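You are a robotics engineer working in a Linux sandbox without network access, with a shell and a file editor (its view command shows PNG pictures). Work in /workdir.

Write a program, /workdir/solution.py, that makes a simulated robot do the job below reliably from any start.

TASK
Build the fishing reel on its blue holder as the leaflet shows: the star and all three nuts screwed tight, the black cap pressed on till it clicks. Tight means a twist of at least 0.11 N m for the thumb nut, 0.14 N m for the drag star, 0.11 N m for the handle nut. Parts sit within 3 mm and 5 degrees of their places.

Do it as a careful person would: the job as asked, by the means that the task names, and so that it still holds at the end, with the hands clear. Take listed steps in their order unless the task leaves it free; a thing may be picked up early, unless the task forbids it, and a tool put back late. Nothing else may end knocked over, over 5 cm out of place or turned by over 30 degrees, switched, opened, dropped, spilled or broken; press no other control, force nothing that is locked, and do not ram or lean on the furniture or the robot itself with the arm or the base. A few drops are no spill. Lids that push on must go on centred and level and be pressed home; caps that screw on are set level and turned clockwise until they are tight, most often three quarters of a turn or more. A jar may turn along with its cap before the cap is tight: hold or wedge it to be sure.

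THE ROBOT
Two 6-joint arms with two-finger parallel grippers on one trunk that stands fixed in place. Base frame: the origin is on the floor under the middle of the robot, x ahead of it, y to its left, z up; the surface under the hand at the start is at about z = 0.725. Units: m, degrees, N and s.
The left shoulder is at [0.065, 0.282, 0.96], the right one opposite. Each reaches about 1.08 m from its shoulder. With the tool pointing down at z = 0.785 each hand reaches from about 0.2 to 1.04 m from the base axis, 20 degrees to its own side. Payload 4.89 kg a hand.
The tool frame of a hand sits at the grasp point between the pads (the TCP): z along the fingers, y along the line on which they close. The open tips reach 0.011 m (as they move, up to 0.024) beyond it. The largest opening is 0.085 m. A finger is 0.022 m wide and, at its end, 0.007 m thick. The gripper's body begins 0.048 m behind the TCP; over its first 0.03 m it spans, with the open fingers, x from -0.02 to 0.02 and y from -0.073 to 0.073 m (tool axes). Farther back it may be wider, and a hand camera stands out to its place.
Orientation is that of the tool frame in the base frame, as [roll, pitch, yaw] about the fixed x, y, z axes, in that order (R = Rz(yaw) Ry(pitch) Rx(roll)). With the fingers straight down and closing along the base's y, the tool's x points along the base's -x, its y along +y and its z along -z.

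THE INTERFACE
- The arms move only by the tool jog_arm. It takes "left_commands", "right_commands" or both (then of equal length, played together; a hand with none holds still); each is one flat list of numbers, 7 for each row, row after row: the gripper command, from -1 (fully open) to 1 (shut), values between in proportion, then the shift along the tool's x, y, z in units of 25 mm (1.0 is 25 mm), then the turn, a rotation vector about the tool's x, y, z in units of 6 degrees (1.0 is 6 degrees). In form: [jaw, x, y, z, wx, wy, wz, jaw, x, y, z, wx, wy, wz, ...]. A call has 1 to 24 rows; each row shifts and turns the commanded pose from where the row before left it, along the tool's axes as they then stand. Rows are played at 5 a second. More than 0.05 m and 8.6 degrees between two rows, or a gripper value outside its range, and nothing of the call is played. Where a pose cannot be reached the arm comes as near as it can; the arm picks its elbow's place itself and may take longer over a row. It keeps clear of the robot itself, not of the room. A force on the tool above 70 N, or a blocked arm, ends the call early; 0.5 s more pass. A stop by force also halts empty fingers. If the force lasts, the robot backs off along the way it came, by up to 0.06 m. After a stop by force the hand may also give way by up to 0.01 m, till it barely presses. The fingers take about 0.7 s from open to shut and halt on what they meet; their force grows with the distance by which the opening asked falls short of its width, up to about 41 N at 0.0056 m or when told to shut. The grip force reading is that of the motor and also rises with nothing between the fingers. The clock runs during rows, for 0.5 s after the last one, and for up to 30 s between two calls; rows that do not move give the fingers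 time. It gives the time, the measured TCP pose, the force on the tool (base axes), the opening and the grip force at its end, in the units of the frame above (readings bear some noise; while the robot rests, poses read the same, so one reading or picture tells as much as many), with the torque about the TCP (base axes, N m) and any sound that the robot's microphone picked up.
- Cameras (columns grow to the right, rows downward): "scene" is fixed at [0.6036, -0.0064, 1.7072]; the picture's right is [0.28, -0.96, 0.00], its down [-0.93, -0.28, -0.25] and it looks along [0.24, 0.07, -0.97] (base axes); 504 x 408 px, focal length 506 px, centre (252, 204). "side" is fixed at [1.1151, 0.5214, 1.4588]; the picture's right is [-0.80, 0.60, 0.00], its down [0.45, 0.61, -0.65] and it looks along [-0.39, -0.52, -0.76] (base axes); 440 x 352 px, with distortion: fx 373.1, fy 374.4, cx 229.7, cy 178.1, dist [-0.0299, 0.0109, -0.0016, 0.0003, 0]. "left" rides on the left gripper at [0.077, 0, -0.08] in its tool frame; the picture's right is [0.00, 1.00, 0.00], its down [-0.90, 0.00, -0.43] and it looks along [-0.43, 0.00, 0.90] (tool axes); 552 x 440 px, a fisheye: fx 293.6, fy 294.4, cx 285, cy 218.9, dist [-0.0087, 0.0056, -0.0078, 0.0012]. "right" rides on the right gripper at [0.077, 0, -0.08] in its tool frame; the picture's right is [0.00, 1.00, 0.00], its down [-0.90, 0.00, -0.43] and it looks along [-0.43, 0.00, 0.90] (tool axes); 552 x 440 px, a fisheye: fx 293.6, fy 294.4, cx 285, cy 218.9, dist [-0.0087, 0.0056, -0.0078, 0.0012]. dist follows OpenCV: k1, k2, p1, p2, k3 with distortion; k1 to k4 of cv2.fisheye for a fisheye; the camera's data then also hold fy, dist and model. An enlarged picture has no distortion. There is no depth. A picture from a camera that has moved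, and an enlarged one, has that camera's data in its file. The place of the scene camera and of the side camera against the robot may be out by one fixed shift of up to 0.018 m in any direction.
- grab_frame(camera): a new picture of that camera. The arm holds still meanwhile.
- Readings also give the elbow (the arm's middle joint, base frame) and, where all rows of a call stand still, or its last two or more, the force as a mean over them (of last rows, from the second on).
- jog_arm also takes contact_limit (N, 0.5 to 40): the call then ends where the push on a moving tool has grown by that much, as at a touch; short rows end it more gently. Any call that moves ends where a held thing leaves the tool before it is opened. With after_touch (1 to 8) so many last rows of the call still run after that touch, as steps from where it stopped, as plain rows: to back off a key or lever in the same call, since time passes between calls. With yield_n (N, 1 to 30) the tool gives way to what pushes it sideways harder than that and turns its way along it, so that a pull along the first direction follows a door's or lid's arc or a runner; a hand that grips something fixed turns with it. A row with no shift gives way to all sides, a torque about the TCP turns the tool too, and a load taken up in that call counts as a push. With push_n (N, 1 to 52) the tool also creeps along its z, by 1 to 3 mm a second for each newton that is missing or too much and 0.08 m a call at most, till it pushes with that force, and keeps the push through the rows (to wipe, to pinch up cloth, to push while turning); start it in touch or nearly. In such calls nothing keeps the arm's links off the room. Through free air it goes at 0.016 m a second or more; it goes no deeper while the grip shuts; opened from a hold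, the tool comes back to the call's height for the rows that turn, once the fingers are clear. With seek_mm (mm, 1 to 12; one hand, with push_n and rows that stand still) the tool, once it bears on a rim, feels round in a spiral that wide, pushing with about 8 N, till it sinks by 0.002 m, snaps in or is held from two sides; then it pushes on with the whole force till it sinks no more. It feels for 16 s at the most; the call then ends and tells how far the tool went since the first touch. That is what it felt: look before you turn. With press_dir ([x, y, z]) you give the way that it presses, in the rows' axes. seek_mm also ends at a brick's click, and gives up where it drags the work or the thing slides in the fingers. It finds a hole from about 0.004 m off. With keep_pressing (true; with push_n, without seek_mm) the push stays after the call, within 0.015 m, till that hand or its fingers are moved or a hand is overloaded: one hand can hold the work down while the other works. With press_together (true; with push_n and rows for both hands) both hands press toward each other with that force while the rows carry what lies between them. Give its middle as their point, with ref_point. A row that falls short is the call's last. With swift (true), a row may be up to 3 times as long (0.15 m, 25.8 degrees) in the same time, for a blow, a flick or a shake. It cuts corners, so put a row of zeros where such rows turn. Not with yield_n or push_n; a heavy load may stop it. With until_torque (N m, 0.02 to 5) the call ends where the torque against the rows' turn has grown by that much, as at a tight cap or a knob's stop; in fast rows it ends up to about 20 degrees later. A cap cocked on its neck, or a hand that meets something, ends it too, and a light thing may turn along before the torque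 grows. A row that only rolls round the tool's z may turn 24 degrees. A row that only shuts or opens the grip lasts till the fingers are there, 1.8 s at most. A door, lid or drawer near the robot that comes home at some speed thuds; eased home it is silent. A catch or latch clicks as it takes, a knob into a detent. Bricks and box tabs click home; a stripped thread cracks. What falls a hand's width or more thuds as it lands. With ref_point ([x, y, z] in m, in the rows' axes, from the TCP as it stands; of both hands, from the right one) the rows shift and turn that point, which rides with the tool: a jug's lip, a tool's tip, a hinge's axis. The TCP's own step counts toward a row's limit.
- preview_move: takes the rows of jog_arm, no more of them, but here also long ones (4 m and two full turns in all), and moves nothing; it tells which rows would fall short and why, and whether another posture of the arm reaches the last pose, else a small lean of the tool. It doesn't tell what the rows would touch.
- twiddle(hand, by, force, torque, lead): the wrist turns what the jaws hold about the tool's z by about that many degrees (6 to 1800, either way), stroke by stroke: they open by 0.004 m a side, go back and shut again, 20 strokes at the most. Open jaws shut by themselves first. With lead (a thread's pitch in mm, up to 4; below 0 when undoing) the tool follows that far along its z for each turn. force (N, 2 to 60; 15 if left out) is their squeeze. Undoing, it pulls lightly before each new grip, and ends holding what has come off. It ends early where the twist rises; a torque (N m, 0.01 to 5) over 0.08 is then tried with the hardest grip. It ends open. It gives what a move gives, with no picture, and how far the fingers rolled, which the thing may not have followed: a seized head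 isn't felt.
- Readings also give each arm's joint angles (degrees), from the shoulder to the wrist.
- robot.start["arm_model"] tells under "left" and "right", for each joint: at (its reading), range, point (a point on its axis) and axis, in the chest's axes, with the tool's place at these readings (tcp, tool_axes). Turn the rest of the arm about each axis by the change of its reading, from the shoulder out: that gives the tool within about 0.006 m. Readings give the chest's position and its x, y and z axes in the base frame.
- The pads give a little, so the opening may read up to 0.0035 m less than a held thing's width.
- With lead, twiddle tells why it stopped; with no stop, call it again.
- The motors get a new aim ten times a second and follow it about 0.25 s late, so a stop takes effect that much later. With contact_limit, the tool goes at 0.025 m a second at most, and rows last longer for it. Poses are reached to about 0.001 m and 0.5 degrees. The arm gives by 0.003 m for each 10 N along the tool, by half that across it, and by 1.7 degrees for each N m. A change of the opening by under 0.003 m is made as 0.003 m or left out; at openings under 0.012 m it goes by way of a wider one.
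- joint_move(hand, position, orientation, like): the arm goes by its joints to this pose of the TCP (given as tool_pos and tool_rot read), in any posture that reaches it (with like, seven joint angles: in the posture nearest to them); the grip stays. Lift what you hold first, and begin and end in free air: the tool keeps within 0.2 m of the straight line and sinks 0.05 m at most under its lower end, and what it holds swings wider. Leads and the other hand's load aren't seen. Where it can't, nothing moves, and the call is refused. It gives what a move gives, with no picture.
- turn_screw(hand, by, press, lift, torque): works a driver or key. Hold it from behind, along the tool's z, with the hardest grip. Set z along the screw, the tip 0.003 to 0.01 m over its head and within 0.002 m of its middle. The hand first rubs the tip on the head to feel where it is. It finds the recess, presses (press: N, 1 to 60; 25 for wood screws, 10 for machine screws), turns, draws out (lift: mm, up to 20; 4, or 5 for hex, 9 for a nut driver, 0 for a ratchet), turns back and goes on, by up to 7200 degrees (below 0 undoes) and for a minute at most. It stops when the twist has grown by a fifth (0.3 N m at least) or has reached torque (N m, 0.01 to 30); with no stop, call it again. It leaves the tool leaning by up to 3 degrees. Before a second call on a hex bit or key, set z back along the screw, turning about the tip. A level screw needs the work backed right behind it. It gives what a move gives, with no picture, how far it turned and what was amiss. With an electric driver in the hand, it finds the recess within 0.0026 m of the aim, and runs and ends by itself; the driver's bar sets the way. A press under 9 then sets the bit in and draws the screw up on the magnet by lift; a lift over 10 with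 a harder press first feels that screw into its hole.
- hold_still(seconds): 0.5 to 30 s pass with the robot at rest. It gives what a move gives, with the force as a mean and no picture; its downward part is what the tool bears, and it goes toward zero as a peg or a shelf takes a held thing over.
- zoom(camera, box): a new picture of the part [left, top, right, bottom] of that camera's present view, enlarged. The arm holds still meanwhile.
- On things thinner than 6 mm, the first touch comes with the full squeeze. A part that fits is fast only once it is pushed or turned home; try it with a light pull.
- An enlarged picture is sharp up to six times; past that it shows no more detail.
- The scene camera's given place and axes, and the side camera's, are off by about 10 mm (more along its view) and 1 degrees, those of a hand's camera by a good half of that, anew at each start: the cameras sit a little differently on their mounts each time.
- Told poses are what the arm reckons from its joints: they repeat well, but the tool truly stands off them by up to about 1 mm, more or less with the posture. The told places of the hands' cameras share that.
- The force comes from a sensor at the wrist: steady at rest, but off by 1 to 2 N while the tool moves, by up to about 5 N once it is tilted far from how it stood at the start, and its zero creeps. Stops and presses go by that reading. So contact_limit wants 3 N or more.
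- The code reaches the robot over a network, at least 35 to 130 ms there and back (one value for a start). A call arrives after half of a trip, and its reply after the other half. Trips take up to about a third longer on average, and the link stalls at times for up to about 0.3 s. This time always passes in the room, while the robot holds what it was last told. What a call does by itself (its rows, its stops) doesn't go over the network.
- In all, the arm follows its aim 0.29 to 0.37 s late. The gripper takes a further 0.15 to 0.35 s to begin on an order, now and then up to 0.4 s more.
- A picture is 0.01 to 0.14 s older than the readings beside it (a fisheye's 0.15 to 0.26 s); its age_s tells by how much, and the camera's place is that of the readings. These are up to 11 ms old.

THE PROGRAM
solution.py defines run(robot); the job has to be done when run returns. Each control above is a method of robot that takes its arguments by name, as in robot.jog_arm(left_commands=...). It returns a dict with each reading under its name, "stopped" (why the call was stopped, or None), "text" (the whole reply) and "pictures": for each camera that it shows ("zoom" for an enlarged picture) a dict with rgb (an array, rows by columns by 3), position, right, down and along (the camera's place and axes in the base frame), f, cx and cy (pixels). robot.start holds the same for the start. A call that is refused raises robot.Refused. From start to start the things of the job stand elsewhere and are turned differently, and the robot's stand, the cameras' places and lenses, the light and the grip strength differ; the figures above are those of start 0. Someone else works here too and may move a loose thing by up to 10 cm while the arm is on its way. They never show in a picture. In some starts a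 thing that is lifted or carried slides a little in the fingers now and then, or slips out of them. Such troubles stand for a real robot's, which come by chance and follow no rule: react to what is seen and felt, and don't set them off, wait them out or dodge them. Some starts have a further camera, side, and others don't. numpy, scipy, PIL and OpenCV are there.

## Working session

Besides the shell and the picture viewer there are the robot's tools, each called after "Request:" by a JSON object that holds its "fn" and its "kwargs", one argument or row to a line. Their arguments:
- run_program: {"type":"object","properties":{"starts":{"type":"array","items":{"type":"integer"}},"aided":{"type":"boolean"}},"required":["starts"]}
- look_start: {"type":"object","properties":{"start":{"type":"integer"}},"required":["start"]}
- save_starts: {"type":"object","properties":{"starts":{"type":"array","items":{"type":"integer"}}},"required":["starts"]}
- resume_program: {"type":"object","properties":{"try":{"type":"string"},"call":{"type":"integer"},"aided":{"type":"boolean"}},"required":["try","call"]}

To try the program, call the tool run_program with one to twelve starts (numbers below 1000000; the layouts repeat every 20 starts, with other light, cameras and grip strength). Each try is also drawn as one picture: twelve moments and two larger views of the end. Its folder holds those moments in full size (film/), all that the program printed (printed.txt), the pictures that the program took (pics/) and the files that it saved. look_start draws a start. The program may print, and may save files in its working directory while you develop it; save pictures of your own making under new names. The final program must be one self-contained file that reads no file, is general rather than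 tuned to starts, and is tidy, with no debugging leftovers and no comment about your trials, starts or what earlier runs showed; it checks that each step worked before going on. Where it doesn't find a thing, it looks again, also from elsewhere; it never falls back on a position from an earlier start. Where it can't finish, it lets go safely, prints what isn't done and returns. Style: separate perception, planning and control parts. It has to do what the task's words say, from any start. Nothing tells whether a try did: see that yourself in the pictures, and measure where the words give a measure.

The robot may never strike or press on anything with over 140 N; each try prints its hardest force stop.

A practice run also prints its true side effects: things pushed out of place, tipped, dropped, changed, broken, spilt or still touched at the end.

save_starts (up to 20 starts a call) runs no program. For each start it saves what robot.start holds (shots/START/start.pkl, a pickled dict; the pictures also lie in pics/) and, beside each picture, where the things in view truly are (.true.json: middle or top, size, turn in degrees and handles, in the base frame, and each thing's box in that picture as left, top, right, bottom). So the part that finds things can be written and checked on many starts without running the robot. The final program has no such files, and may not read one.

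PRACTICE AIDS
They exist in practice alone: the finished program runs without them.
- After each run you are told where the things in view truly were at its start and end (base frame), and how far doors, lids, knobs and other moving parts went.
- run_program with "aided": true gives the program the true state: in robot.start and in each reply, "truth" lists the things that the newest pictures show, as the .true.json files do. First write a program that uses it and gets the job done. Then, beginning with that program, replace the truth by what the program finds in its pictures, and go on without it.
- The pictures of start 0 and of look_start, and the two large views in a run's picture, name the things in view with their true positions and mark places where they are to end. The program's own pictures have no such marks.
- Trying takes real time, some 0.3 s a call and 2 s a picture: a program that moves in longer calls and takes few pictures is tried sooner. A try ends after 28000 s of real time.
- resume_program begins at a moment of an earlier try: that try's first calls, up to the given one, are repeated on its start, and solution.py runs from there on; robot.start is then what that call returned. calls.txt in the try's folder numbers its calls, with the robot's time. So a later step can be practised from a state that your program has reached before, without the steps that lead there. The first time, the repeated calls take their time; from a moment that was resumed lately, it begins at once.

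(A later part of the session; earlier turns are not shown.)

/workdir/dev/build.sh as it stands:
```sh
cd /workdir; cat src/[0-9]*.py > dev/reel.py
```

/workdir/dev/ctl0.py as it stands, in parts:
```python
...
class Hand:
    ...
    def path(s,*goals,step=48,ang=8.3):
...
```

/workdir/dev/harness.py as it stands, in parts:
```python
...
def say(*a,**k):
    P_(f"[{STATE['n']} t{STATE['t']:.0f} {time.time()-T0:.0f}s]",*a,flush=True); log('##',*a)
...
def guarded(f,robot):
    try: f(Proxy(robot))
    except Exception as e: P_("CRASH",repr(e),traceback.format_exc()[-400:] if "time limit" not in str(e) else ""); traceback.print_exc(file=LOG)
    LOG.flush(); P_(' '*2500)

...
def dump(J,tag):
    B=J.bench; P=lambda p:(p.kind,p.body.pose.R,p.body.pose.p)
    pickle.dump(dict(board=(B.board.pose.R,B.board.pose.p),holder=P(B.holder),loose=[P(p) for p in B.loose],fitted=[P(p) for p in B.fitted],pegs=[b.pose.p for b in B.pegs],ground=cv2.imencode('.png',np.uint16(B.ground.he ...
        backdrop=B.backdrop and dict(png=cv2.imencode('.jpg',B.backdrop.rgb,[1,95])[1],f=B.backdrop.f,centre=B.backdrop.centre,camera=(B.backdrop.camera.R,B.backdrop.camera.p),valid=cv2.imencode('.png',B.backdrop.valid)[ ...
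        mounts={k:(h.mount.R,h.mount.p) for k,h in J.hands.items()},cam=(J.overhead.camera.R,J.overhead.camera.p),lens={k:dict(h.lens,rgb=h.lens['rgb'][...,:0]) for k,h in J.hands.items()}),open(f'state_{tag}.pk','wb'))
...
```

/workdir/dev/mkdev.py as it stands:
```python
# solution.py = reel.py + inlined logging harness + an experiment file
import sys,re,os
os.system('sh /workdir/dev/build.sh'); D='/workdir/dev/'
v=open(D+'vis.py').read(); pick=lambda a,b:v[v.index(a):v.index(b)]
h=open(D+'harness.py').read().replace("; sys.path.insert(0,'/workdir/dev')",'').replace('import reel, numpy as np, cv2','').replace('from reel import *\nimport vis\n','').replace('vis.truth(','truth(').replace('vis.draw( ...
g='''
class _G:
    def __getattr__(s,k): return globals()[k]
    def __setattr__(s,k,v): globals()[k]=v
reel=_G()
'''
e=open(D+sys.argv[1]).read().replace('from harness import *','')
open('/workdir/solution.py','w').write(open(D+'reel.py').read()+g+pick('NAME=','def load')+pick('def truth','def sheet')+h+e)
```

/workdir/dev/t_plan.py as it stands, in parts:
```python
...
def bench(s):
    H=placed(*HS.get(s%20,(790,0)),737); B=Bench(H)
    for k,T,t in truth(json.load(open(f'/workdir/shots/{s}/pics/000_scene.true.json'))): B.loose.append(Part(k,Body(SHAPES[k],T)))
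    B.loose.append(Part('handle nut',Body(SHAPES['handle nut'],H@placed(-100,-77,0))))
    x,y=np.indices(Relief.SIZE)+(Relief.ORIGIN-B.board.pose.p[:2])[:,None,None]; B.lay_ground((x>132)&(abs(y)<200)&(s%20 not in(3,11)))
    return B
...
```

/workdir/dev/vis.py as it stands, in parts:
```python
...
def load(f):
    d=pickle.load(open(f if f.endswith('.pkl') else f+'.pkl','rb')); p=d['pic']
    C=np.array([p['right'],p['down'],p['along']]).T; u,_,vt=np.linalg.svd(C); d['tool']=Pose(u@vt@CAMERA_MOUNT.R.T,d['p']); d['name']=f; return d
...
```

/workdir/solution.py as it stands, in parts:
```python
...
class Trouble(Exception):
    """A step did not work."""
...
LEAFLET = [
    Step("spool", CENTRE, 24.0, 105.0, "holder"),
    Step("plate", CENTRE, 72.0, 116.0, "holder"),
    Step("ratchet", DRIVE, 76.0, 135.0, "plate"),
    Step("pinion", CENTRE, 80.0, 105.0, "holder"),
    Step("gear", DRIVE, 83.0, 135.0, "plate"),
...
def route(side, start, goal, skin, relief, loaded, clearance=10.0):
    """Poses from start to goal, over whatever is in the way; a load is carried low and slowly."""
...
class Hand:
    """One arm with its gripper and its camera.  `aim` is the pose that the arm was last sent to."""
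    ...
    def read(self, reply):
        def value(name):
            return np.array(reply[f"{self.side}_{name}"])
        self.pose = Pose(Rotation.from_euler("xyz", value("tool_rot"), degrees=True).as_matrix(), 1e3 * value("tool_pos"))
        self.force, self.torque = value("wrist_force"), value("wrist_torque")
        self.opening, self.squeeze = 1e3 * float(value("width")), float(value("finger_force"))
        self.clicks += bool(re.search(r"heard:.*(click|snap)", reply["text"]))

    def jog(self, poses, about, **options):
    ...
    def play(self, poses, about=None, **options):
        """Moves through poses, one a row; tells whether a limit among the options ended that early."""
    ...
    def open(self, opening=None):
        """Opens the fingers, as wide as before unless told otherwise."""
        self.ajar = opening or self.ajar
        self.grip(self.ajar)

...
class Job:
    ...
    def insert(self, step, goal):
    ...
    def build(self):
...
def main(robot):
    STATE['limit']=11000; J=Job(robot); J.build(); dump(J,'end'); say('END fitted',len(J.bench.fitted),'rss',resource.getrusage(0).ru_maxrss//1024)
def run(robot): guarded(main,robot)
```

```bash
cd /workdir/dev
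cat > exp9.py <<'E'
from harness import *
import resource
# practice of the recoveries: the fingers let a part go somewhere on its way; nuts are not screwed
PLANS=[[5,13,14,15],[1,6,11,16],[2,7,14,15],[0,8,10,15],[1,5,9,14],[3,6,10,16],[1,7,12,15],[4,8,9,14],[2,5,13,16],[1,6,11,15]]
def ticket():
    with open('/tmp/exp9.ticket','a+') as f:
        fcntl.flock(f,fcntl.LOCK_EX); f.seek(0); n=len(f.read()); f.write('x'); return n
def main(robot):
    STATE['limit']=5400; n=ticket(); rs=np.random.RandomState(n); todo=set(PLANS[n%10]); say('plan',n,sorted(todo))
    LEAFLET[15]=replace(LEAFLET[15],proud=5.0); LEAFLET[16]=replace(LEAFLET[16],proud=9.0)
    J=Job(robot); Job.screw=lambda J,s:None; Job.press=lambda J,s:None
    _tr=Hand.travel
    def travel(h,goal,skin,relief):
        k=len(J.bench.fitted)
        if h.held is None or k not in todo or J.load.part.kind!=LEAFLET[k].kind or 'insert' not in [f.name for f in traceback.extract_stack()]: return _tr(h,goal,skin,relief)
        todo.remove(k); h.aim=h.pose; way=route(h.side,h.aim,goal,skin,relief,True); cut=rs.randint(0,len(way)+1)
        h.play(way[:cut]); say('DROP',J.load.part.kind,f'{cut}/{len(way)}',h.pose.p.round(),'holder',J.bench.holder.body.pose.p.round())
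        h.asked=min(85,h.held+12); h.jog([h.aim]*3,None); h.asked=0.0; h.play([h.aim]*6)
    Hand.travel=travel
    if n%10==2:
        _cal=Job.calibrate; first=[1]
        def cal(J,h):
            if first: first.pop(); raise Trouble('test')
            return _cal(J,h)
        Job.calibrate=cal
    J.build(); dump(J,'end'); say('END fitted',len(J.bench.fitted),'rss',resource.getrusage(0).ru_maxrss//1024)
def run(robot): guarded(main,robot)
E
rm -f /tmp/exp9.ticket; python3 mkdev.py exp9.py; cd ..; python3 -m py_compile solution.py && python3 - <<'E'
import os; os.chdir('/workdir/tmp')
import sys; sys.path.insert(0,'/workdir'); import solution; print(solution.LEAFLET[15], solution.ticket()); os.remove('/tmp/exp9.ticket')
E
```

```text
Step(kind='crank', at=(0.0, -24.0), seat=131.7, entry=151.0, onto='plate', proud=0.0, twist=0.0, push=0.0) 0
```

Request:
{"fn": "run_program", "kwargs": {
  "starts": [161,165,171,178,179,163,167,168,172,174]
}}

```text
start 161: the program ran to its end; ended at 1558 s after 872 calls; force stops 0; side effects: none; picture: runs/026_start161/film.png
truly, at the start (base frame, m): braid spool middle [0.855, 0.125, 0.765], turned -90.0 degrees; drive plate middle [0.85, 0.241, 0.786], turned -90.0 degrees; pinion middle [0.881, -0.061, 0.744], turned 129.0 degrees; ratchet wheel middle [0.76, 0.18, 0.745], turned -90.0 degrees; main gear middle [0.76, 0.255, 0.747], turned -90.0 degrees; carbon washer middle [0.68, 0.27, 0.746], turned -90.0 degrees; steel washer middle [0.68, 0.146, 0.746], turned -90.0 degrees; carbon washer middle [0.68, 0.208, 0.746], turned -90.0 degrees; steel washer middle [0.68, 0.084, 0.746], turned -90.0 degrees; spacer sleeve middle [0.866, -0.001, 0.747], turned 53.0 degrees; side cover middle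 [0.848, -0.131, 0.757], turned -90.0 degrees; crank handle middle [0.875, -0.292, 0.751], turned 14.0 degrees; thumb nut middle [0.662, -0.175, 0.743], turned 59.0 degrees; thumb nut middle [0.689, -0.058, 0.743], turned -84.0 degrees; spool cap middle [0.713, -0.205, 0.744], turned -83.0 degrees; drag star middle [0.76, -0.205, 0.746], turned -90.0 degrees
truly, at the end (base frame, m): braid spool middle [0.79, 0.0, 0.789], turned -79.0 degrees; drive plate middle [0.791, -0.003, 0.848], turned -90.0 degrees; pinion middle [0.79, 0.0, 0.824], turned 28.0 degrees; ratchet wheel middle [0.79, -0.023, 0.816], turned -134.0 degrees; main gear middle [0.79, -0.023, 0.825], turned -160.0 degrees; carbon washer middle [0.766, 0.021, 0.814], turned -131.0 degrees; steel washer middle [0.68, 0.146, 0.746], turned -90.0 degrees; carbon washer middle [0.79, -0.023, 0.831], turned -159.0 degrees; steel washer middle [0.79, -0.023, 0.833], turned -138.0 degrees; spacer sleeve middle [0.866, -0.001, 0.747], turned 53.0 degrees; side cover middle [0.848, -0.131, 0.757], turned -90.0 degrees; crank handle middle [0.875, -0.292, 0.751], turned 14.0 degrees; thumb nut middle [0.662, -0.175, 0.743], turned 59.0 degrees; thumb nut middle [0.689, -0.058, 0.743], turned -84.0 degrees; spool cap middle [0.713, -0.205, 0.744], turned -83.0 degrees; drag star middle [0.76, -0.205, 0.746], turned -90.0 degrees

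start 165: the program ran to its end; ended at 1073 s after 607 calls; force stops 0; side effects: none; picture: runs/026_start165/film.png
truly, at the start (base frame, m): braid spool middle [0.855, 0.125, 0.765], turned -90.0 degrees; drive plate middle [0.85, 0.241, 0.786], turned -90.0 degrees; pinion middle [0.863, 0.027, 0.744], turned -55.0 degrees; ratchet wheel middle [0.76, 0.18, 0.745], turned -90.0 degrees; main gear middle [0.76, 0.255, 0.747], turned -90.0 degrees; carbon washer middle [0.68, 0.27, 0.746], turned -90.0 degrees; steel washer middle [0.68, 0.146, 0.746], turned -90.0 degrees; carbon washer middle [0.68, 0.208, 0.746], turned -90.0 degrees; steel washer middle [0.68, 0.084, 0.746], turned -90.0 degrees; spacer sleeve middle [0.838, 0.074, 0.747], turned -110.0 degrees; side cover middle [0.862, -0.164, 0.757], turned 154.0 degrees; crank handle middle [0.794, -0.308, 0.751], turned -14.0 degrees; thumb nut middle [0.735, 0.13, 0.743], turned 42.0 degrees; thumb nut middle [0.872, -0.08, 0.743], turned -101.0 degrees; spool cap middle [0.894, -0.252, 0.744], turned 77.0 degrees; drag star middle [0.76, -0.205, 0.746], turned -90.0 degrees
truly, at the end (base frame, m): braid spool middle [0.79, 0.0, 0.789], turned -80.0 degrees; drive plate middle [0.79, -0.004, 0.848], turned -90.0 degrees; pinion middle [0.79, 0.0, 0.824], turned 163.0 degrees; ratchet wheel middle [0.79, -0.025, 0.816], turned -156.0 degrees; main gear middle [0.791, -0.024, 0.825], turned -146.0 degrees; carbon washer middle [0.68, 0.27, 0.746], turned -90.0 degrees; steel washer middle [0.68, 0.146, 0.746], turned -90.0 degrees; carbon washer middle [0.791, -0.024, 0.831], turned -157.0 degrees; steel washer middle [0.725, 0.042, 0.742], turned -109.0 degrees; spacer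 sleeve middle [0.838, 0.074, 0.747], turned -110.0 degrees; side cover middle [0.862, -0.164, 0.757], turned 154.0 degrees; crank handle middle [0.794, -0.308, 0.751], turned -14.0 degrees; thumb nut middle [0.735, 0.13, 0.743], turned 42.0 degrees; thumb nut middle [0.872, -0.08, 0.743], turned -101.0 degrees; spool cap middle [0.894, -0.252, 0.744], turned 77.0 degrees; drag star middle [0.76, -0.205, 0.746], turned -90.0 degrees

start 171: the program ran to its end; ended at 485 s after 272 calls; force stops 0; side effects: none; picture: runs/026_start171/film.png
truly, at the start (base frame, m): braid spool middle [0.844, 0.082, 0.765], turned -90.0 degrees; drive plate middle [0.85, 0.192, 0.786], turned -90.0 degrees; pinion middle [0.923, -0.123, 0.732], turned 10.0 degrees; ratchet wheel middle [0.76, 0.13, 0.745], turned -90.0 degrees; main gear middle [0.76, 0.205, 0.747], turned -90.0 degrees; carbon washer middle [0.68, 0.22, 0.746], turned -90.0 degrees; steel washer middle [0.68, 0.096, 0.746], turned -90.0 degrees; carbon washer middle [0.68, 0.158, 0.746], turned -90.0 degrees; steel washer middle [0.68, 0.034, 0.746], turned -90.0 degrees; spacer sleeve middle [0.808, -0.138, 0.747], turned 95.0 degrees; side cover middle [0.856, -0.242, 0.757], turned 151.0 degrees; crank handle middle [0.801, -0.389, 0.747], turned -100.0 degrees; thumb nut middle [0.678, -0.09, 0.743], turned -90.0 degrees; thumb nut middle [0.684, -0.043, 0.743], turned -23.0 degrees; spool cap middle [0.722, -0.329, 0.744], turned -156.0 degrees; drag star middle [0.76, -0.255, 0.746], turned -90.0 degrees
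truly, at the end (base frame, m): braid spool middle [0.77, -0.13, 0.789], turned -90.0 degrees; drive plate middle [0.784, -0.034, 0.784], turned -69.0 degrees; pinion middle [0.923, -0.123, 0.732], turned 10.0 degrees; ratchet wheel middle [0.742, 0.051, 0.745], turned -91.0 degrees; main gear middle [0.743, 0.126, 0.747], turned -91.0 degrees; carbon washer middle [0.663, 0.142, 0.746], turned -91.0 degrees; steel washer middle [0.662, 0.018, 0.746], turned -91.0 degrees; carbon washer middle [0.663, 0.08, 0.746], turned -91.0 degrees; steel washer middle [0.661, -0.044, 0.746], turned -91.0 degrees; spacer sleeve middle [0.788, -0.218, 0.747], turned 94.0 degrees; side cover middle [0.834, -0.323, 0.757], turned 150.0 degrees; crank handle middle [0.778, -0.469, 0.747], turned -100.0 degrees; thumb nut middle [0.658, -0.168, 0.743], turned -91.0 degrees; thumb nut middle [0.665, -0.121, 0.743], turned -24.0 degrees; spool cap middle [0.699, -0.408, 0.744], turned -157.0 degrees; drag star middle [0.738, -0.334, 0.746], turned -91.0 degrees

start 178: the program ran to its end; ended at 1239 s after 888 calls; force stops 0; side effects: none; picture: runs/026_start178/film.png
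truly, at the start (base frame, m): braid spool middle [0.825, 0.122, 0.765], turned 93.0 degrees; drive plate middle [0.85, 0.241, 0.786], turned -90.0 degrees; pinion middle [0.692, 0.021, 0.744], turned 8.0 degrees; ratchet wheel middle [0.76, 0.18, 0.745], turned -90.0 degrees; main gear middle [0.76, 0.255, 0.747], turned -90.0 degrees; carbon washer middle [0.68, 0.27, 0.746], turned -90.0 degrees; steel washer middle [0.68, 0.146, 0.746], turned -90.0 degrees; carbon washer middle [0.68, 0.208, 0.746], turned -90.0 degrees; steel washer middle [0.68, 0.084, 0.746], turned -90.0 degrees; spacer sleeve middle [0.721, -0.078, 0.747], turned -170.0 degrees; side cover middle [0.848, -0.131, 0.757], turned -90.0 degrees; crank handle middle [0.756, -0.309, 0.751], turned -146.0 degrees; thumb nut middle [0.733, 0.134, 0.743], turned -137.0 degrees; thumb nut middle [0.678, -0.088, 0.743], turned -90.0 degrees; spool cap middle [0.732, -0.151, 0.744], turned -126.0 degrees; drag star middle [0.76, -0.205, 0.746], turned -90.0 degrees
truly, at the end (base frame, m): braid spool middle [0.79, 0.0, 0.789], turned 104.0 degrees; drive plate middle [0.79, -0.003, 0.848], turned -90.0 degrees; pinion middle [0.79, 0.0, 0.824], turned 64.0 degrees; ratchet wheel middle [0.79, -0.024, 0.816], turned -135.0 degrees; main gear middle [0.79, -0.024, 0.825], turned -160.0 degrees; carbon washer middle [0.791, -0.023, 0.834], turned -151.0 degrees; steel washer middle [0.79, -0.024, 0.836], turned -73.0 degrees; carbon washer middle [0.79, -0.024, 0.831], turned -160.0 degrees; steel washer middle [0.79, -0.024, 0.833], turned -152.0 degrees; spacer sleeve middle [0.79, -0.024, 0.847], turned 170.0 degrees; side cover middle [0.79, -0.004, 0.833], turned -90.0 degrees; crank handle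 middle [0.79, -0.023, 0.886], turned -90.0 degrees; thumb nut middle [0.824, 0.006, 0.854], turned -136.0 degrees; thumb nut middle [0.757, 0.006, 0.854], turned -91.0 degrees; spool cap middle [0.79, 0.0, 0.851], turned -97.0 degrees; drag star middle [0.79, -0.024, 0.868], turned -80.0 degrees

start 179: the program ran to its end; ended at 1116 s after 712 calls; force stops 0; side effects: none; picture: runs/026_start179/film.png
truly, at the start (base frame, m): braid spool middle [0.855, 0.175, 0.765], turned -90.0 degrees; drive plate middle [0.85, 0.291, 0.786], turned -90.0 degrees; pinion middle [0.876, 0.077, 0.744], turned 170.0 degrees; ratchet wheel middle [0.76, 0.23, 0.745], turned -90.0 degrees; main gear middle [0.76, 0.305, 0.747], turned -90.0 degrees; carbon washer middle [0.68, 0.32, 0.746], turned -90.0 degrees; steel washer middle [0.68, 0.196, 0.746], turned -90.0 degrees; carbon washer middle [0.68, 0.258, 0.746], turned -90.0 degrees; steel washer middle [0.68, 0.134, 0.746], turned -90.0 degrees; spacer sleeve middle [0.752, -0.037, 0.747], turned 166.0 degrees; side cover middle [0.869, -0.076, 0.757], turned 150.0 degrees; crank handle middle [0.775, -0.253, 0.751], turned 33.0 degrees; thumb nut middle [0.796, 0.183, 0.743], turned 1.0 degrees; thumb nut middle [0.694, -0.025, 0.743], turned -178.0 degrees; spool cap middle [0.889, -0.262, 0.744], turned -55.0 degrees; drag star middle [0.76, -0.155, 0.746], turned -90.0 degrees
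truly, at the end (base frame, m): braid spool middle [0.789, 0.047, 0.789], turned -71.0 degrees; drive plate middle [0.788, 0.043, 0.848], turned -90.0 degrees; pinion middle [0.789, 0.047, 0.824], turned 88.0 degrees; ratchet wheel middle [0.788, 0.023, 0.816], turned -151.0 degrees; main gear middle [0.788, 0.023, 0.825], turned -161.0 degrees; carbon washer middle [0.788, 0.023, 0.835], turned -164.0 degrees; steel washer middle [0.735, 0.113, 0.738], turned -94.0 degrees; carbon washer middle [0.788, 0.023, 0.831], turned -158.0 degrees; steel washer middle [0.788, 0.023, 0.833], turned -130.0 degrees; spacer sleeve middle [0.75, -0.039, 0.747], turned 166.0 degrees; side cover middle [0.867, -0.079, 0.757], turned 150.0 degrees; crank handle middle [0.773, -0.255, 0.751], turned 33.0 degrees; thumb nut middle [0.794, 0.181, 0.743], turned 1.0 degrees; thumb nut middle [0.692, -0.027, 0.743], turned -178.0 degrees; spool cap middle [0.887, -0.265, 0.744], turned -55.0 degrees; drag star middle [0.758, -0.157, 0.746], turned -90.0 degrees

start 163: the program ran to its end; ended at 1067 s after 752 calls; force stops 1, the hardest at 70 N; side effects: none; picture: runs/026_start163/film.png
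truly, at the start (base frame, m): braid spool middle [0.775, 0.016, 0.765], turned 100.0 degrees; drive plate middle [0.85, 0.142, 0.786], turned -90.0 degrees; pinion middle [0.921, -0.193, 0.732], turned -178.0 degrees; ratchet wheel middle [0.76, 0.08, 0.745], turned -90.0 degrees; main gear middle [0.76, 0.155, 0.747], turned -90.0 degrees; carbon washer middle [0.68, 0.17, 0.746], turned -90.0 degrees; steel washer middle [0.68, 0.046, 0.746], turned -90.0 degrees; carbon washer middle [0.68, 0.108, 0.746], turned -90.0 degrees; steel washer middle [0.68, -0.016, 0.746], turned -90.0 degrees; spacer sleeve middle [0.678, -0.08, 0.747], turned -90.0 degrees; side cover middle [0.848, -0.231, 0.757], turned -90.0 degrees; crank handle middle [0.777, -0.429, 0.75], turned 65.0 degrees; thumb nut middle [0.754, -0.194, 0.743], turned 69.0 degrees; thumb nut middle [0.696, -0.145, 0.743], turned 69.0 degrees; spool cap middle [0.899, -0.351, 0.744], turned -120.0 degrees; drag star middle [0.76, -0.305, 0.746], turned -90.0 degrees
truly, at the end (base frame, m): braid spool middle [0.79, -0.1, 0.789], turned 81.0 degrees; drive plate middle [0.79, -0.103, 0.848], turned -90.0 degrees; pinion middle [0.79, -0.099, 0.824], turned -98.0 degrees; ratchet wheel middle [0.791, -0.124, 0.816], turned -57.0 degrees; main gear middle [0.791, -0.124, 0.825], turned -50.0 degrees; carbon washer middle [0.746, 0.03, 0.738], turned -86.0 degrees; steel washer middle [0.68, 0.046, 0.746], turned -90.0 degrees; carbon washer middle [0.791, -0.124, 0.831], turned -50.0 degrees; steel washer middle [0.791, -0.124, 0.833], turned -57.0 degrees; spacer sleeve middle [0.678, -0.08, 0.747], turned -90.0 degrees; side cover middle [0.848, -0.231, 0.757], turned -90.0 degrees; crank handle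 middle [0.777, -0.429, 0.75], turned 65.0 degrees; thumb nut middle [0.754, -0.194, 0.743], turned 69.0 degrees; thumb nut middle [0.696, -0.145, 0.743], turned 69.0 degrees; spool cap middle [0.899, -0.351, 0.744], turned -120.0 degrees; drag star middle [0.76, -0.305, 0.746], turned -90.0 degrees

start 167: the program ran to its end; ended at 950 s after 589 calls; force stops 0; side effects: none; picture: runs/026_start167/film.png
truly, at the start (base frame, m): braid spool middle [0.955, 0.025, 0.765], turned -90.0 degrees; drive plate middle [0.95, 0.142, 0.786], turned -90.0 degrees; pinion middle [0.774, -0.196, 0.744], turned -88.0 degrees; ratchet wheel middle [0.86, 0.08, 0.745], turned -90.0 degrees; main gear middle [0.86, 0.155, 0.747], turned -90.0 degrees; carbon washer middle [0.78, 0.17, 0.746], turned -90.0 degrees; steel washer middle [0.78, 0.046, 0.746], turned -90.0 degrees; carbon washer middle [0.78, 0.108, 0.746], turned -90.0 degrees; steel washer middle [0.78, -0.016, 0.746], turned -90.0 degrees; spacer sleeve middle [0.972, -0.061, 0.747], turned -5.0 degrees; side cover middle [0.948, -0.231, 0.757], turned -90.0 degrees; crank handle middle [0.906, -0.408, 0.751], turned 149.0 degrees; thumb nut middle [0.778, -0.233, 0.743], turned 55.0 degrees; thumb nut middle [0.806, -0.172, 0.743], turned -52.0 degrees; spool cap middle [0.866, -0.198, 0.744], turned -56.0 degrees; drag star middle [0.86, -0.305, 0.746], turned -90.0 degrees
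truly, at the end (base frame, m): braid spool middle [0.889, -0.1, 0.789], turned -106.0 degrees; drive plate middle [0.89, -0.104, 0.848], turned -89.0 degrees; pinion middle [0.889, -0.1, 0.824], turned -22.0 degrees; ratchet wheel middle [0.89, -0.124, 0.816], turned -48.0 degrees; main gear middle [0.89, -0.125, 0.825], turned -40.0 degrees; carbon washer middle [0.78, 0.17, 0.746], turned -90.0 degrees; steel washer middle [0.78, 0.046, 0.746], turned -90.0 degrees; carbon washer middle [0.867, -0.108, 0.814], turned -134.0 degrees; steel washer middle [0.78, -0.016, 0.746], turned -90.0 degrees; spacer sleeve middle [0.972, -0.061, 0.747], turned -5.0 degrees; side cover middle [0.948, -0.231, 0.757], turned -90.0 degrees; crank handle middle [0.906, -0.408, 0.751], turned 149.0 degrees; thumb nut middle [0.778, -0.233, 0.743], turned 55.0 degrees; thumb nut middle [0.806, -0.172, 0.743], turned -52.0 degrees; spool cap middle [0.866, -0.198, 0.744], turned -56.0 degrees; drag star middle [0.86, -0.305, 0.746], turned -90.0 degrees

start 168: the program ran to its end; ended at 1002 s after 675 calls; force stops 0; side effects: none; picture: runs/026_start168/film.png
truly, at the start (base frame, m): braid spool middle [0.905, 0.075, 0.765], turned -90.0 degrees; drive plate middle [0.9, 0.192, 0.786], turned -90.0 degrees; pinion middle [0.813, 0.034, 0.744], turned -105.0 degrees; ratchet wheel middle [0.81, 0.13, 0.745], turned -90.0 degrees; main gear middle [0.81, 0.205, 0.747], turned -90.0 degrees; carbon washer middle [0.73, 0.22, 0.746], turned -90.0 degrees; steel washer middle [0.73, 0.096, 0.746], turned -90.0 degrees; carbon washer middle [0.73, 0.158, 0.746], turned -90.0 degrees; steel washer middle [0.73, 0.034, 0.746], turned -90.0 degrees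; spacer sleeve middle [0.731, -0.152, 0.747], turned 19.0 degrees; side cover middle [0.97, -0.322, 0.755], turned -95.0 degrees; crank handle middle [0.816, -0.352, 0.751], turned 89.0 degrees; thumb nut middle [0.794, -0.14, 0.743], turned -162.0 degrees; thumb nut middle [0.762, -0.063, 0.743], turned 2.0 degrees; spool cap middle [0.9, -0.209, 0.744], turned 158.0 degrees; drag star middle [0.81, -0.255, 0.746], turned -90.0 degrees
truly, at the end (base frame, m): braid spool middle [0.84, -0.049, 0.789], turned -80.0 degrees; drive plate middle [0.84, -0.053, 0.848], turned -90.0 degrees; pinion middle [0.84, -0.05, 0.824], turned -78.0 degrees; ratchet wheel middle [0.841, -0.073, 0.816], turned -67.0 degrees; main gear middle [0.84, -0.074, 0.825], turned -140.0 degrees; carbon washer middle [0.73, 0.22, 0.746], turned -90.0 degrees; steel washer middle [0.73, 0.096, 0.746], turned -90.0 degrees; carbon washer middle [0.755, 0.13, 0.738], turned -77.0 degrees; steel washer middle [0.73, 0.034, 0.746], turned -90.0 degrees; spacer sleeve middle [0.731, -0.152, 0.747], turned 19.0 degrees; side cover middle [0.97, -0.322, 0.755], turned -95.0 degrees; crank handle middle [0.816, -0.352, 0.751], turned 89.0 degrees; thumb nut middle [0.794, -0.14, 0.743], turned -162.0 degrees; thumb nut middle [0.762, -0.063, 0.743], turned 2.0 degrees; spool cap middle [0.9, -0.209, 0.744], turned 158.0 degrees; drag star middle [0.81, -0.255, 0.746], turned -90.0 degrees

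start 172: the program ran to its end; ended at 1594 s after 588 calls; force stops 0; side effects: none; picture: runs/026_start172/film.png
truly, at the start (base frame, m): braid spool middle [0.855, 0.125, 0.765], turned -90.0 degrees; drive plate middle [0.85, 0.241, 0.786], turned -90.0 degrees; pinion middle [0.867, 0.039, 0.744], turned -162.0 degrees; ratchet wheel middle [0.76, 0.18, 0.745], turned -90.0 degrees; main gear middle [0.76, 0.255, 0.747], turned -90.0 degrees; carbon washer middle [0.68, 0.27, 0.746], turned -90.0 degrees; steel washer middle [0.68, 0.146, 0.746], turned -90.0 degrees; carbon washer middle [0.68, 0.208, 0.746], turned -90.0 degrees; steel washer middle [0.68, 0.084, 0.746], turned -90.0 degrees; spacer sleeve middle [0.701, -0.075, 0.747], turned 69.0 degrees; side cover middle [0.738, -0.306, 0.757], turned 124.0 degrees; crank handle middle [0.853, -0.186, 0.751], turned -106.0 degrees; thumb nut middle [0.663, -0.012, 0.743], turned -147.0 degrees; thumb nut middle [0.871, -0.013, 0.743], turned -116.0 degrees; spool cap middle [0.796, -0.145, 0.744], turned -173.0 degrees; drag star middle [0.76, -0.205, 0.746], turned -90.0 degrees
truly, at the end (base frame, m): braid spool middle [0.79, 0.0, 0.789], turned -79.0 degrees; drive plate middle [0.664, 0.179, 0.753], turned -79.0 degrees; pinion middle [0.867, 0.039, 0.744], turned -162.0 degrees; ratchet wheel middle [0.759, 0.18, 0.745], turned -91.0 degrees; main gear middle [0.76, 0.255, 0.747], turned -90.0 degrees; carbon washer middle [0.68, 0.27, 0.746], turned -90.0 degrees; steel washer middle [0.68, 0.152, 0.748], turned -85.0 degrees; carbon washer middle [0.68, 0.208, 0.746], turned -90.0 degrees; steel washer middle [0.68, 0.084, 0.746], turned -90.0 degrees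; spacer sleeve middle [0.701, -0.075, 0.747], turned 69.0 degrees; side cover middle [0.738, -0.306, 0.757], turned 124.0 degrees; crank handle middle [0.853, -0.186, 0.751], turned -105.0 degrees; thumb nut middle [0.663, -0.012, 0.743], turned -147.0 degrees; thumb nut middle [0.73, -0.12, 0.743], turned -115.0 degrees; spool cap middle [0.796, -0.145, 0.744], turned -172.0 degrees; drag star middle [0.76, -0.205, 0.746], turned -90.0 degrees

start 174: the program ran to its end; ended at 1066 s after 708 calls; force stops 0; side effects: none; picture: runs/026_start174/film.png
truly, at the start (base frame, m): braid spool middle [0.955, 0.175, 0.765], turned -90.0 degrees; drive plate middle [0.95, 0.291, 0.786], turned -90.0 degrees; pinion middle [0.891, 0.163, 0.744], turned 44.0 degrees; ratchet wheel middle [0.86, 0.23, 0.745], turned -90.0 degrees; main gear middle [0.86, 0.305, 0.747], turned -90.0 degrees; carbon washer middle [0.78, 0.32, 0.746], turned -90.0 degrees; steel washer middle [0.78, 0.196, 0.746], turned -90.0 degrees; carbon washer middle [0.78, 0.258, 0.746], turned -90.0 degrees; steel washer middle [0.78, 0.134, 0.746], turned -90.0 degrees; spacer sleeve middle [0.803, 0.045, 0.747], turned 137.0 degrees; side cover middle [0.948, -0.081, 0.757], turned -90.0 degrees; crank handle middle [1.003, -0.225, 0.751], turned -169.0 degrees; thumb nut middle [0.839, 0.132, 0.743], turned 179.0 degrees; thumb nut middle [0.81, -0.044, 0.743], turned -63.0 degrees; spool cap middle [0.838, -0.209, 0.744], turned 126.0 degrees; drag star middle [0.86, -0.155, 0.746], turned -90.0 degrees
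truly, at the end (base frame, m): braid spool middle [0.89, 0.05, 0.789], turned -84.0 degrees; drive plate middle [0.89, 0.047, 0.848], turned -90.0 degrees; pinion middle [0.89, 0.05, 0.824], turned -25.0 degrees; ratchet wheel middle [0.89, 0.026, 0.816], turned -148.0 degrees; main gear middle [0.89, 0.026, 0.825], turned -147.0 degrees; carbon washer middle [0.89, 0.026, 0.835], turned -150.0 degrees; steel washer middle [0.847, 0.119, 0.738], turned 125.0 degrees; carbon washer middle [0.89, 0.027, 0.831], turned -149.0 degrees; steel washer middle [0.891, 0.026, 0.833], turned -137.0 degrees; spacer sleeve middle [0.803, 0.045, 0.747], turned 137.0 degrees; side cover middle [0.948, -0.082, 0.757], turned -90.0 degrees; crank handle middle [1.003, -0.225, 0.751], turned -169.0 degrees; thumb nut middle [0.881, 0.129, 0.743], turned -67.0 degrees; thumb nut middle [0.81, -0.044, 0.743], turned -63.0 degrees; spool cap middle [0.838, -0.209, 0.744], turned 126.0 degrees; drag star middle [0.86, -0.155, 0.746], turned -90.0 degrees
```

```bash
cd /workdir; for s in 171 172 178 165 179 163; do echo "== $s"; grep -v '^ *$' runs/026_start$s/printed.txt | cut -c1-170 | head -48; done
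```

```text
== 171
[0 t0 0s] plan 9 [1, 6, 11, 15]
[74 t77 129s]  forget_strays missing ['gear']
[80 t102 144s] anyhow gear views[78, 80] s=0.71 foot [760. 206. 737.] at [760. 206. 745.] tilt 0 cpu 4
[80 t102 144s] searched; missing []
[96 t140 190s] set_down handle nut right lean 0>0 tilt 0>0 at [ 730. -150.  737.]
[165 t249 359s] DROP plate 1/16 [849. 172. 825.] holder [790. -49. 735.]
[184 t287 475s] Step 3, ratchet: the holder is not where it was
[194 t311 515s] Step 3, ratchet: the holder is not where it was
[204 t335 558s] Step 3, ratchet: the holder is not where it was
[214 t359 594s] Step 3, ratchet: the holder is not where it was
[225 t382 622s] Step 3, ratchet: the holder is not where it was
[236 t406 650s] Step 3, ratchet: the holder is not where it was
[246 t429 687s] Step 3, ratchet: the holder is not where it was
[257 t452 715s] Step 3, ratchet: the holder is not where it was
[268 t478 759s] Step 3, ratchet: the holder is not where it was
[268 t478 759s] Stopped: the holder is not where it was.  Not done: ratchet, pinion, gear, carbon washer, steel washer, carbon washer, steel washer, sleeve, cover, thumb 
[272 t485 764s] END fitted 2 rss 365
== 172
[0 t0 0s] plan 4 [1, 5, 9, 14]
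[69 t116 140s] set_down thumb nut right lean 3>3 tilt 0>0 at [ 730. -120.  737.]
[139 t218 288s] DROP plate 14/16 [796.  -4. 923.] holder [790.   0. 735.]
[142 t223 300s] Step 2, plate: nothing is between the fingers
[158 t231 319s]  forget_strays missing ['plate', 'steel washer']
[170 t250 375s] anyhow plate views[168, 170] s=0.47 foot [972.  80. 740.] at [1002.   87.  758.] tilt 55 cpu 26
[175 t282 441s] anyhow plate views[173, 175] s=0.51 foot [669. 157. 737.] at [663. 179. 752.] tilt 106 cpu 28
[181 t318 483s] anyhow steel washer views[179, 181] s=0.60 foot [682. 149. 737.] at [680. 152. 746.] tilt 41 cpu 8
[181 t318 483s] searched; missing []
[181 t318 485s] Step 2, plate: the plate cannot be taken as it lies
[197 t334 506s]  forget_strays missing ['plate', 'steel washer']
[204 t346 563s] anyhow plate views[201, 204] s=0.50 foot [972.  87. 740.] at [996.  44. 757.] tilt 55 cpu 26
[210 t379 622s] anyhow plate views[207, 210] s=0.55 foot [669. 157. 737.] at [663. 179. 752.] tilt 106 cpu 25
[216 t412 657s] anyhow steel washer views[214, 216] s=0.61 foot [682. 149. 737.] at [680. 152. 746.] tilt 40 cpu 7
[216 t412 658s] searched; missing []
[216 t412 659s] Step 2, plate: the plate cannot be taken as it lies
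[232 t427 679s]  forget_strays missing ['plate', 'steel washer']
[239 t439 727s] anyhow plate views[236, 239] s=0.50 foot [972.  87. 740.] at [1009.   66.  744.] tilt 55 cpu 24
[244 t469 794s] anyhow plate views[242, 244] s=0.53 foot [669. 157. 737.] at [663. 179. 752.] tilt 106 cpu 26
[250 t502 827s] anyhow steel washer views[248, 250] s=0.59 foot [682. 149. 737.] at [680. 152. 746.] tilt 41 cpu 7
[250 t502 827s] searched; missing []
[250 t502 828s] Step 2, plate: the plate cannot be taken as it lies
[266 t517 845s]  forget_strays missing ['plate', 'steel washer']
[273 t528 896s] anyhow plate views[270, 273] s=0.49 foot [972.  87. 740.] at [996.  45. 756.] tilt 55 cpu 23
[279 t559 947s] anyhow plate views[276, 279] s=0.54 foot [669. 157. 737.] at [663. 179. 752.] tilt 106 cpu 24
[285 t591 980s] anyhow steel washer views[283, 285] s=0.59 foot [682. 149. 737.] at [680. 152. 746.] tilt 41 cpu 7
[285 t591 980s] searched; missing []
[285 t591 981s] Step 2, plate: the plate cannot be taken as it lies
[301 t606 1000s]  forget_strays missing ['plate']
[308 t617 1042s] anyhow plate views[305, 308] s=0.46 foot [972.  87. 740.] at [1005.  113.  759.] tilt 55 cpu 24
[313 t647 1109s] anyhow plate views[311, 313] s=0.57 foot [641. 171. 737.] at [663. 179. 752.] tilt 106 cpu 25
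[313 t647 1109s] searched; missing []
[313 t647 1111s] Step 2, plate: the plate cannot be taken as it lies
[329 t679 1147s]  forget_strays missing ['plate']
[335 t690 1185s] anyhow plate views[333, 335] s=0.48 foot [972.  87. 740.] at [994.  47. 760.] tilt 55 cpu 23
[340 t719 1273s] anyhow plate views[338, 340] s=0.55 foot [648. 171. 737.] at [663. 179. 751.] tilt 107 cpu 26
[347 t755 1328s] anyhow plate views[344, 347] s=0.45 foot [965.  19. 748.] at [996.  13. 753.] tilt 68 cpu 22
[354 t789 1384s] anyhow plate views[352, 354] s=0.00 foot [ 733. -295.  768.] at [ 749. -309.  795.] tilt 9 cpu 21
[366 t828 1442s] anyhow plate views[363, 366] s=0.44 foot [625. 210. 725.] at [608. 221. 699.] tilt 83 cpu 24
[376 t864 1522s] anyhow plate views[373, 376] s=0.55 foot [641. 160. 737.] at [663. 179. 751.] tilt 107 cpu 25
[385 t902 1574s] anyhow plate views[383, 385] s=0.50 foot [972.  59. 746.] at [982.  21. 778.] tilt 62 cpu 20
[394 t934 1659s] anyhow plate views[392, 394] s=0.49 foot [978. 188. 740.] at [1008.  149.  769.] tilt 62 cpu 25
[403 t970 1715s] anyhow plate views[401, 403] s=0.33 foot [562.  -6. 725.] at [583. -31. 752.] tilt 107 cpu 25
[414 t1012 1773s] anyhow plate views[412, 414] s=0.57 foot [962.  -1. 748.] at [985.  -2. 768.] tilt 62 cpu 25
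[424 t1050 1837s] anyhow plate views[421, 424] s=0.38 foot [ 536. -316.  725.] at [ 529. -367.  730.] tilt 115 cpu 25
[434 t1087 1890s] anyhow plate views[431, 434] s=0.46 foot [ 929. -138.  725.] at [ 945. -152.  739.] tilt 73 cpu 24
[434 t1087 1890s] searched; missing ['plate']
[434 t1087 1890s] Step 2, plate: no plate is in sight
== 178
[0 t0 0s] plan 1 [1, 6, 11, 16]
[124 t171 233s] DROP plate 5/16 [830. 139. 825.] holder [790.   0. 736.]
[127 t176 250s] Step 2, plate: the part has shifted in the fingers
[128 t176 251s] SLID plate [-1.   -0.24 27.67] [-0.02  0.12 -0.45]
[128 t176 251s] set_down plate left lean 0>0 tilt 0>0 at [850. 245. 746.]
[342 t503 760s] DROP steel washer 11/11 [789. -23. 918.] holder [790.   0. 735.]
[345 t509 766s] Step 7, steel washer: nothing is between the fingers
[369 t516 787s]  forget_strays missing ['steel washer']
[376 t530 799s] searched; missing []
[554 t794 1299s] DROP thumb nut 8/10 [744.  -9. 890.] holder [790.   0. 736.]
[557 t800 1306s] Step 12, thumb nut: nothing is between the fingers
[581 t807 1327s]  forget_strays missing ['thumb nut']
[594 t829 1358s] anyhow thumb nut views[592, 594] s=0.80 foot [646. -24. 737.] at [646. -25. 743.] tilt 0 cpu 6
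[594 t829 1358s] searched; missing []
[788 t1106 1859s] DROP handle nut 9/12 [758. -51. 934.] holder [790.   0. 735.]
[791 t1111 1875s] Step 17, handle nut: nothing is between the fingers
[815 t1119 1890s]  forget_strays missing ['handle nut']
[822 t1132 1906s] anyhow handle nut views[819, 822] s=0.73 foot [726. -61. 737.] at [727. -61. 743.] tilt 89 cpu 6
[822 t1132 1906s] searched; missing []
[836 t1158 1932s] set_down handle nut right lean 59>21 tilt 89>9 at [719. -90. 738.]
[852 t1182 1988s] anyhow handle nut views[849, 852] s=0.85 foot [720. -90. 737.] at [719. -91. 745.] tilt 0 cpu 7
[888 t1238 2086s] END fitted 17 rss 308
== 165
[0 t0 0s] plan 5 [3, 6, 10, 16]
[180 t296 420s] DROP pinion 3/15 [861.  24. 846.] holder [790.  -0. 735.]
[183 t302 426s] Step 4, pinion: nothing is between the fingers
[196 t311 443s]  forget_strays missing ['pinion']
[202 t324 464s] anyhow pinion views[200, 202] s=0.77 foot [906.  24. 737.] at [903.  22. 743.] tilt 90 cpu 6
[202 t324 464s] searched; missing []
[217 t358 501s] set_down pinion right lean 12>62 tilt 90>164 at [ 690. -198.  753.]
[232 t382 563s] anyhow pinion views[230, 232] s=0.78 foot [ 690. -200.  737.] at [ 690. -203.  745.] tilt 0 cpu 6
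[364 t601 925s] DROP steel washer 6/11 [735.  29. 883.] holder [790.  -1. 735.]
[367 t606 931s] Step 7, steel washer: nothing is between the fingers
[380 t614 944s]  forget_strays missing ['steel washer']
[387 t627 969s] anyhow steel washer views[384, 387] s=0.78 foot [721.  32. 737.] at [724.  30. 743.] tilt 23 cpu 9
[387 t627 969s] searched; missing []
[407 t675 1040s] Step 7, steel washer: nothing is between the fingers
[420 t683 1061s]  forget_strays missing ['steel washer']
[427 t696 1093s] anyhow steel washer views[424, 427] s=0.81 foot [721.  32. 737.] at [724.  30. 743.] tilt 23 cpu 9
[427 t696 1093s] searched; missing []
[445 t744 1171s] Step 7, steel washer: nothing is between the fingers
[458 t751 1190s]  forget_strays missing ['steel washer']
[465 t765 1218s] anyhow steel washer views[462, 465] s=0.83 foot [721.  30. 737.] at [726.  26. 744.] tilt 27 cpu 9
[465 t765 1219s] searched; missing []
[483 t813 1306s] Step 7, steel washer: nothing is between the fingers
[496 t821 1327s]  forget_strays missing ['steel washer']
[503 t835 1347s] anyhow steel washer views[500, 503] s=0.84 foot [724.  40. 737.] at [725.  38. 743.] tilt 20 cpu 8
[503 t835 1347s] searched; missing []
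[523 t882 1407s] Step 7, steel washer: nothing is between the fingers
[536 t891 1427s]  forget_strays missing ['steel washer']
[543 t904 1446s] anyhow steel washer views[540, 543] s=0.88 foot [724.  42. 737.] at [724.  42. 742.] tilt 17 cpu 8
[543 t904 1446s] searched; missing []
[543 t904 1464s] Step 7, steel washer: the steel washer cannot be taken as it lies
[556 t936 1497s]  forget_strays missing ['steel washer']
[563 t949 1525s] anyhow steel washer views[560, 563] s=0.86 foot [724.  42. 737.] at [724.  42. 742.] tilt 17 cpu 9
[563 t949 1525s] searched; missing []
[563 t949 1543s] Step 7, steel washer: the steel washer cannot be taken as it lies
[576 t981 1572s]  forget_strays missing ['steel washer']
[583 t994 1592s] anyhow steel washer views[580, 583] s=0.87 foot [724.  42. 737.] at [724.  42. 742.] tilt 17 cpu 8
[583 t994 1592s] searched; missing []
[583 t994 1624s] Step 7, steel washer: the steel washer cannot be taken as it lies
[596 t1027 1654s]  forget_strays missing ['steel washer']
[603 t1039 1673s] anyhow steel washer views[600, 603] s=0.86 foot [724.  42. 737.] at [725.  42. 742.] tilt 17 cpu 8
[603 t1039 1673s] searched; missing []
[603 t1039 1697s] Step 7, steel washer: the steel washer cannot be taken as it lies
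[603 t1039 1697s] Stopped: the steel washer cannot be taken as it lies.  Not done: steel washer, carbon washer, steel washer, sleeve, cover, thumb nut, thumb nut, cap, st
[607 t1072 1720s] END fitted 6 rss 327
== 179
[0 t0 0s] plan 3 [0, 8, 10, 15]
[75 t118 156s] DROP spool 10/10 [790.  50. 915.] holder [789.  50. 736.]
[78 t124 160s] Step 1, spool: nothing is between the fingers
[91 t131 171s]  forget_strays missing ['spool']
[98 t142 181s] searched; missing []
[200 t289 431s]  feel_round True
[373 t534 876s] DROP steel washer 8/14 [733. 108. 887.] holder [789.  47. 735.]
[376 t540 882s] Step 9, steel washer: nothing is between the fingers
[389 t547 894s]  forget_strays missing ['steel washer']
[396 t558 923s] anyhow steel washer views[393, 396] s=0.85 foot [732. 110. 737.] at [734. 109. 743.] tilt 21 cpu 9
[396 t558 923s] searched; missing []
[417 t607 994s] Step 9, steel washer: nothing is between the fingers
[430 t614 1013s]  forget_strays missing ['steel washer']
[437 t626 1033s] anyhow steel washer views[434, 437] s=0.87 foot [732. 110. 737.] at [733. 109. 743.] tilt 21 cpu 8
[437 t626 1033s] searched; missing []
[457 t673 1097s] Step 9, steel washer: nothing is between the fingers
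[470 t680 1115s]  forget_strays missing ['steel washer']
[477 t692 1149s] anyhow steel washer views[474, 477] s=0.85 foot [732. 110. 737.] at [733. 109. 743.] tilt 22 cpu 9
[477 t692 1149s] searched; missing []
[498 t744 1234s] Step 9, steel washer: nothing is between the fingers
[511 t752 1256s]  forget_strays missing ['steel washer']
[518 t764 1289s] anyhow steel washer views[515, 518] s=0.86 foot [732. 110. 737.] at [733. 108. 743.] tilt 21 cpu 9
[518 t764 1289s] searched; missing []
[538 t811 1361s] Step 9, steel washer: nothing is between the fingers
[551 t819 1374s]  forget_strays missing ['steel washer']
[558 t830 1395s] anyhow steel washer views[555, 558] s=0.81 foot [727. 108. 737.] at [729. 109. 737.] tilt 0 cpu 8
[558 t830 1396s] searched; missing []
[577 t873 1476s] Step 9, steel washer: nothing is between the fingers
[590 t880 1497s]  forget_strays missing ['steel washer']
[597 t893 1520s] anyhow steel washer views[594, 597] s=0.83 foot [729. 110. 737.] at [731. 110. 737.] tilt 0 cpu 9
[597 t893 1520s] searched; missing []
[618 t943 1614s] Step 9, steel washer: nothing is between the fingers
[631 t950 1635s]  forget_strays missing ['steel washer']
[638 t962 1673s] anyhow steel washer views[635, 638] s=0.84 foot [732. 113. 737.] at [733. 114. 738.] tilt 0 cpu 9
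[638 t962 1673s] searched; missing []
[659 t1015 1779s] Step 9, steel washer: nothing is between the fingers
[672 t1024 1802s]  forget_strays missing ['steel washer', 'thumb nut']
[679 t1035 1825s] anyhow steel washer views[676, 679] s=0.86 foot [732. 113. 737.] at [733. 113. 737.] tilt 0 cpu 9
[687 t1058 1861s] anyhow thumb nut views[684, 687] s=0.77 foot [693. -27. 737.] at [692. -28. 743.] tilt 0 cpu 7
[687 t1058 1861s] searched; missing []
[708 t1109 1936s] Step 9, steel washer: nothing is between the fingers
[708 t1109 1936s] Stopped: nothing is between the fingers.  Not done: steel washer, sleeve, cover, thumb nut, thumb nut, cap, star, crank, handle nut.
[712 t1116 1951s] END fitted 8 rss 317
== 163
[0 t0 0s] plan 6 [1, 7, 12, 15]
[123 t176 261s] DROP plate 10/16 [812. -31. 900.] holder [791. -99. 734.]
[126 t182 268s] Step 2, plate: nothing is between the fingers
[149 t189 289s]  forget_strays missing ['plate']
[156 t202 337s] anyhow plate views[153, 156] s=0.73 foot [812. -10. 737.] at [826.  -7. 782.] tilt 7 cpu 29
[156 t202 337s] searched; missing []
[387 t564 912s] DROP carbon washer 9/17 [739.  13. 811.] holder [ 790. -100.  737.]
[390 t569 918s] Step 8, carbon washer: nothing is between the fingers
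[413 t577 936s]  forget_strays missing ['carbon washer']
[420 t590 953s] anyhow carbon washer views[417, 420] s=0.84 foot [738.  11. 737.] at [739.  13. 738.] tilt 0 cpu 6
[420 t590 953s] searched; missing []
[440 t632 1029s] Step 8, carbon washer: nothing is between the fingers
[463 t640 1058s]  forget_strays missing ['carbon washer']
[470 t654 1080s] anyhow carbon washer views[467, 470] s=0.84 foot [738.   9. 737.] at [740.  12. 738.] tilt 0 cpu 6
[470 t654 1080s] searched; missing []
[488 t694 1164s] Step 8, carbon washer: nothing is between the fingers
[511 t702 1193s]  forget_strays missing ['carbon washer']
[517 t714 1216s] anyhow carbon washer views[515, 517] s=0.85 foot [738.  11. 737.] at [740.  14. 738.] tilt 0 cpu 6
[517 t714 1216s] searched; missing []
[537 t757 1310s] Step 8, carbon washer: nothing is between the fingers
[560 t765 1336s]  forget_strays missing ['carbon washer']
[566 t778 1356s] anyhow carbon washer views[564, 566] s=0.84 foot [741.  11. 737.] at [742.  13. 738.] tilt 0 cpu 6
[566 t778 1356s] searched; missing []
[584 t821 1430s] Step 8, carbon washer: nothing is between the fingers
[607 t829 1456s]  forget_strays missing ['carbon washer']
[614 t843 1477s] anyhow carbon washer views[611, 614] s=0.83 foot [743.  21. 737.] at [745.  23. 738.] tilt 0 cpu 6
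[614 t843 1478s] searched; missing []
[632 t886 1565s] Step 8, carbon washer: nothing is between the fingers
[655 t894 1589s]  forget_strays missing ['carbon washer']
[662 t908 1621s] anyhow carbon washer views[659, 662] s=0.81 foot [746.  19. 737.] at [747.  22. 738.] tilt 0 cpu 6
[662 t908 1621s] searched; missing []
[679 t952 1706s] Step 8, carbon washer: the right arm did not get there: stopped in row 1 (right hand): the force on the tool passed its limit at 70 N (the readings are f
[700 t994 1760s] Step 8, carbon washer: the fingers met something beside the carbon washer
[723 t1001 1784s]  forget_strays missing ['carbon washer']
[729 t1014 1802s] anyhow carbon washer views[727, 729] s=0.84 foot [748.  21. 737.] at [748.  23. 738.] tilt 0 cpu 6
[729 t1014 1802s] searched; missing []
[748 t1059 1882s] Step 8, carbon washer: nothing is between the fingers
[748 t1059 1882s] Stopped: nothing is between the fingers.  Not done: carbon washer, steel washer, sleeve, cover, thumb nut, thumb nut, cap, star, crank, handle nut.
[752 t1067 1894s] END fitted 7 rss 316
```

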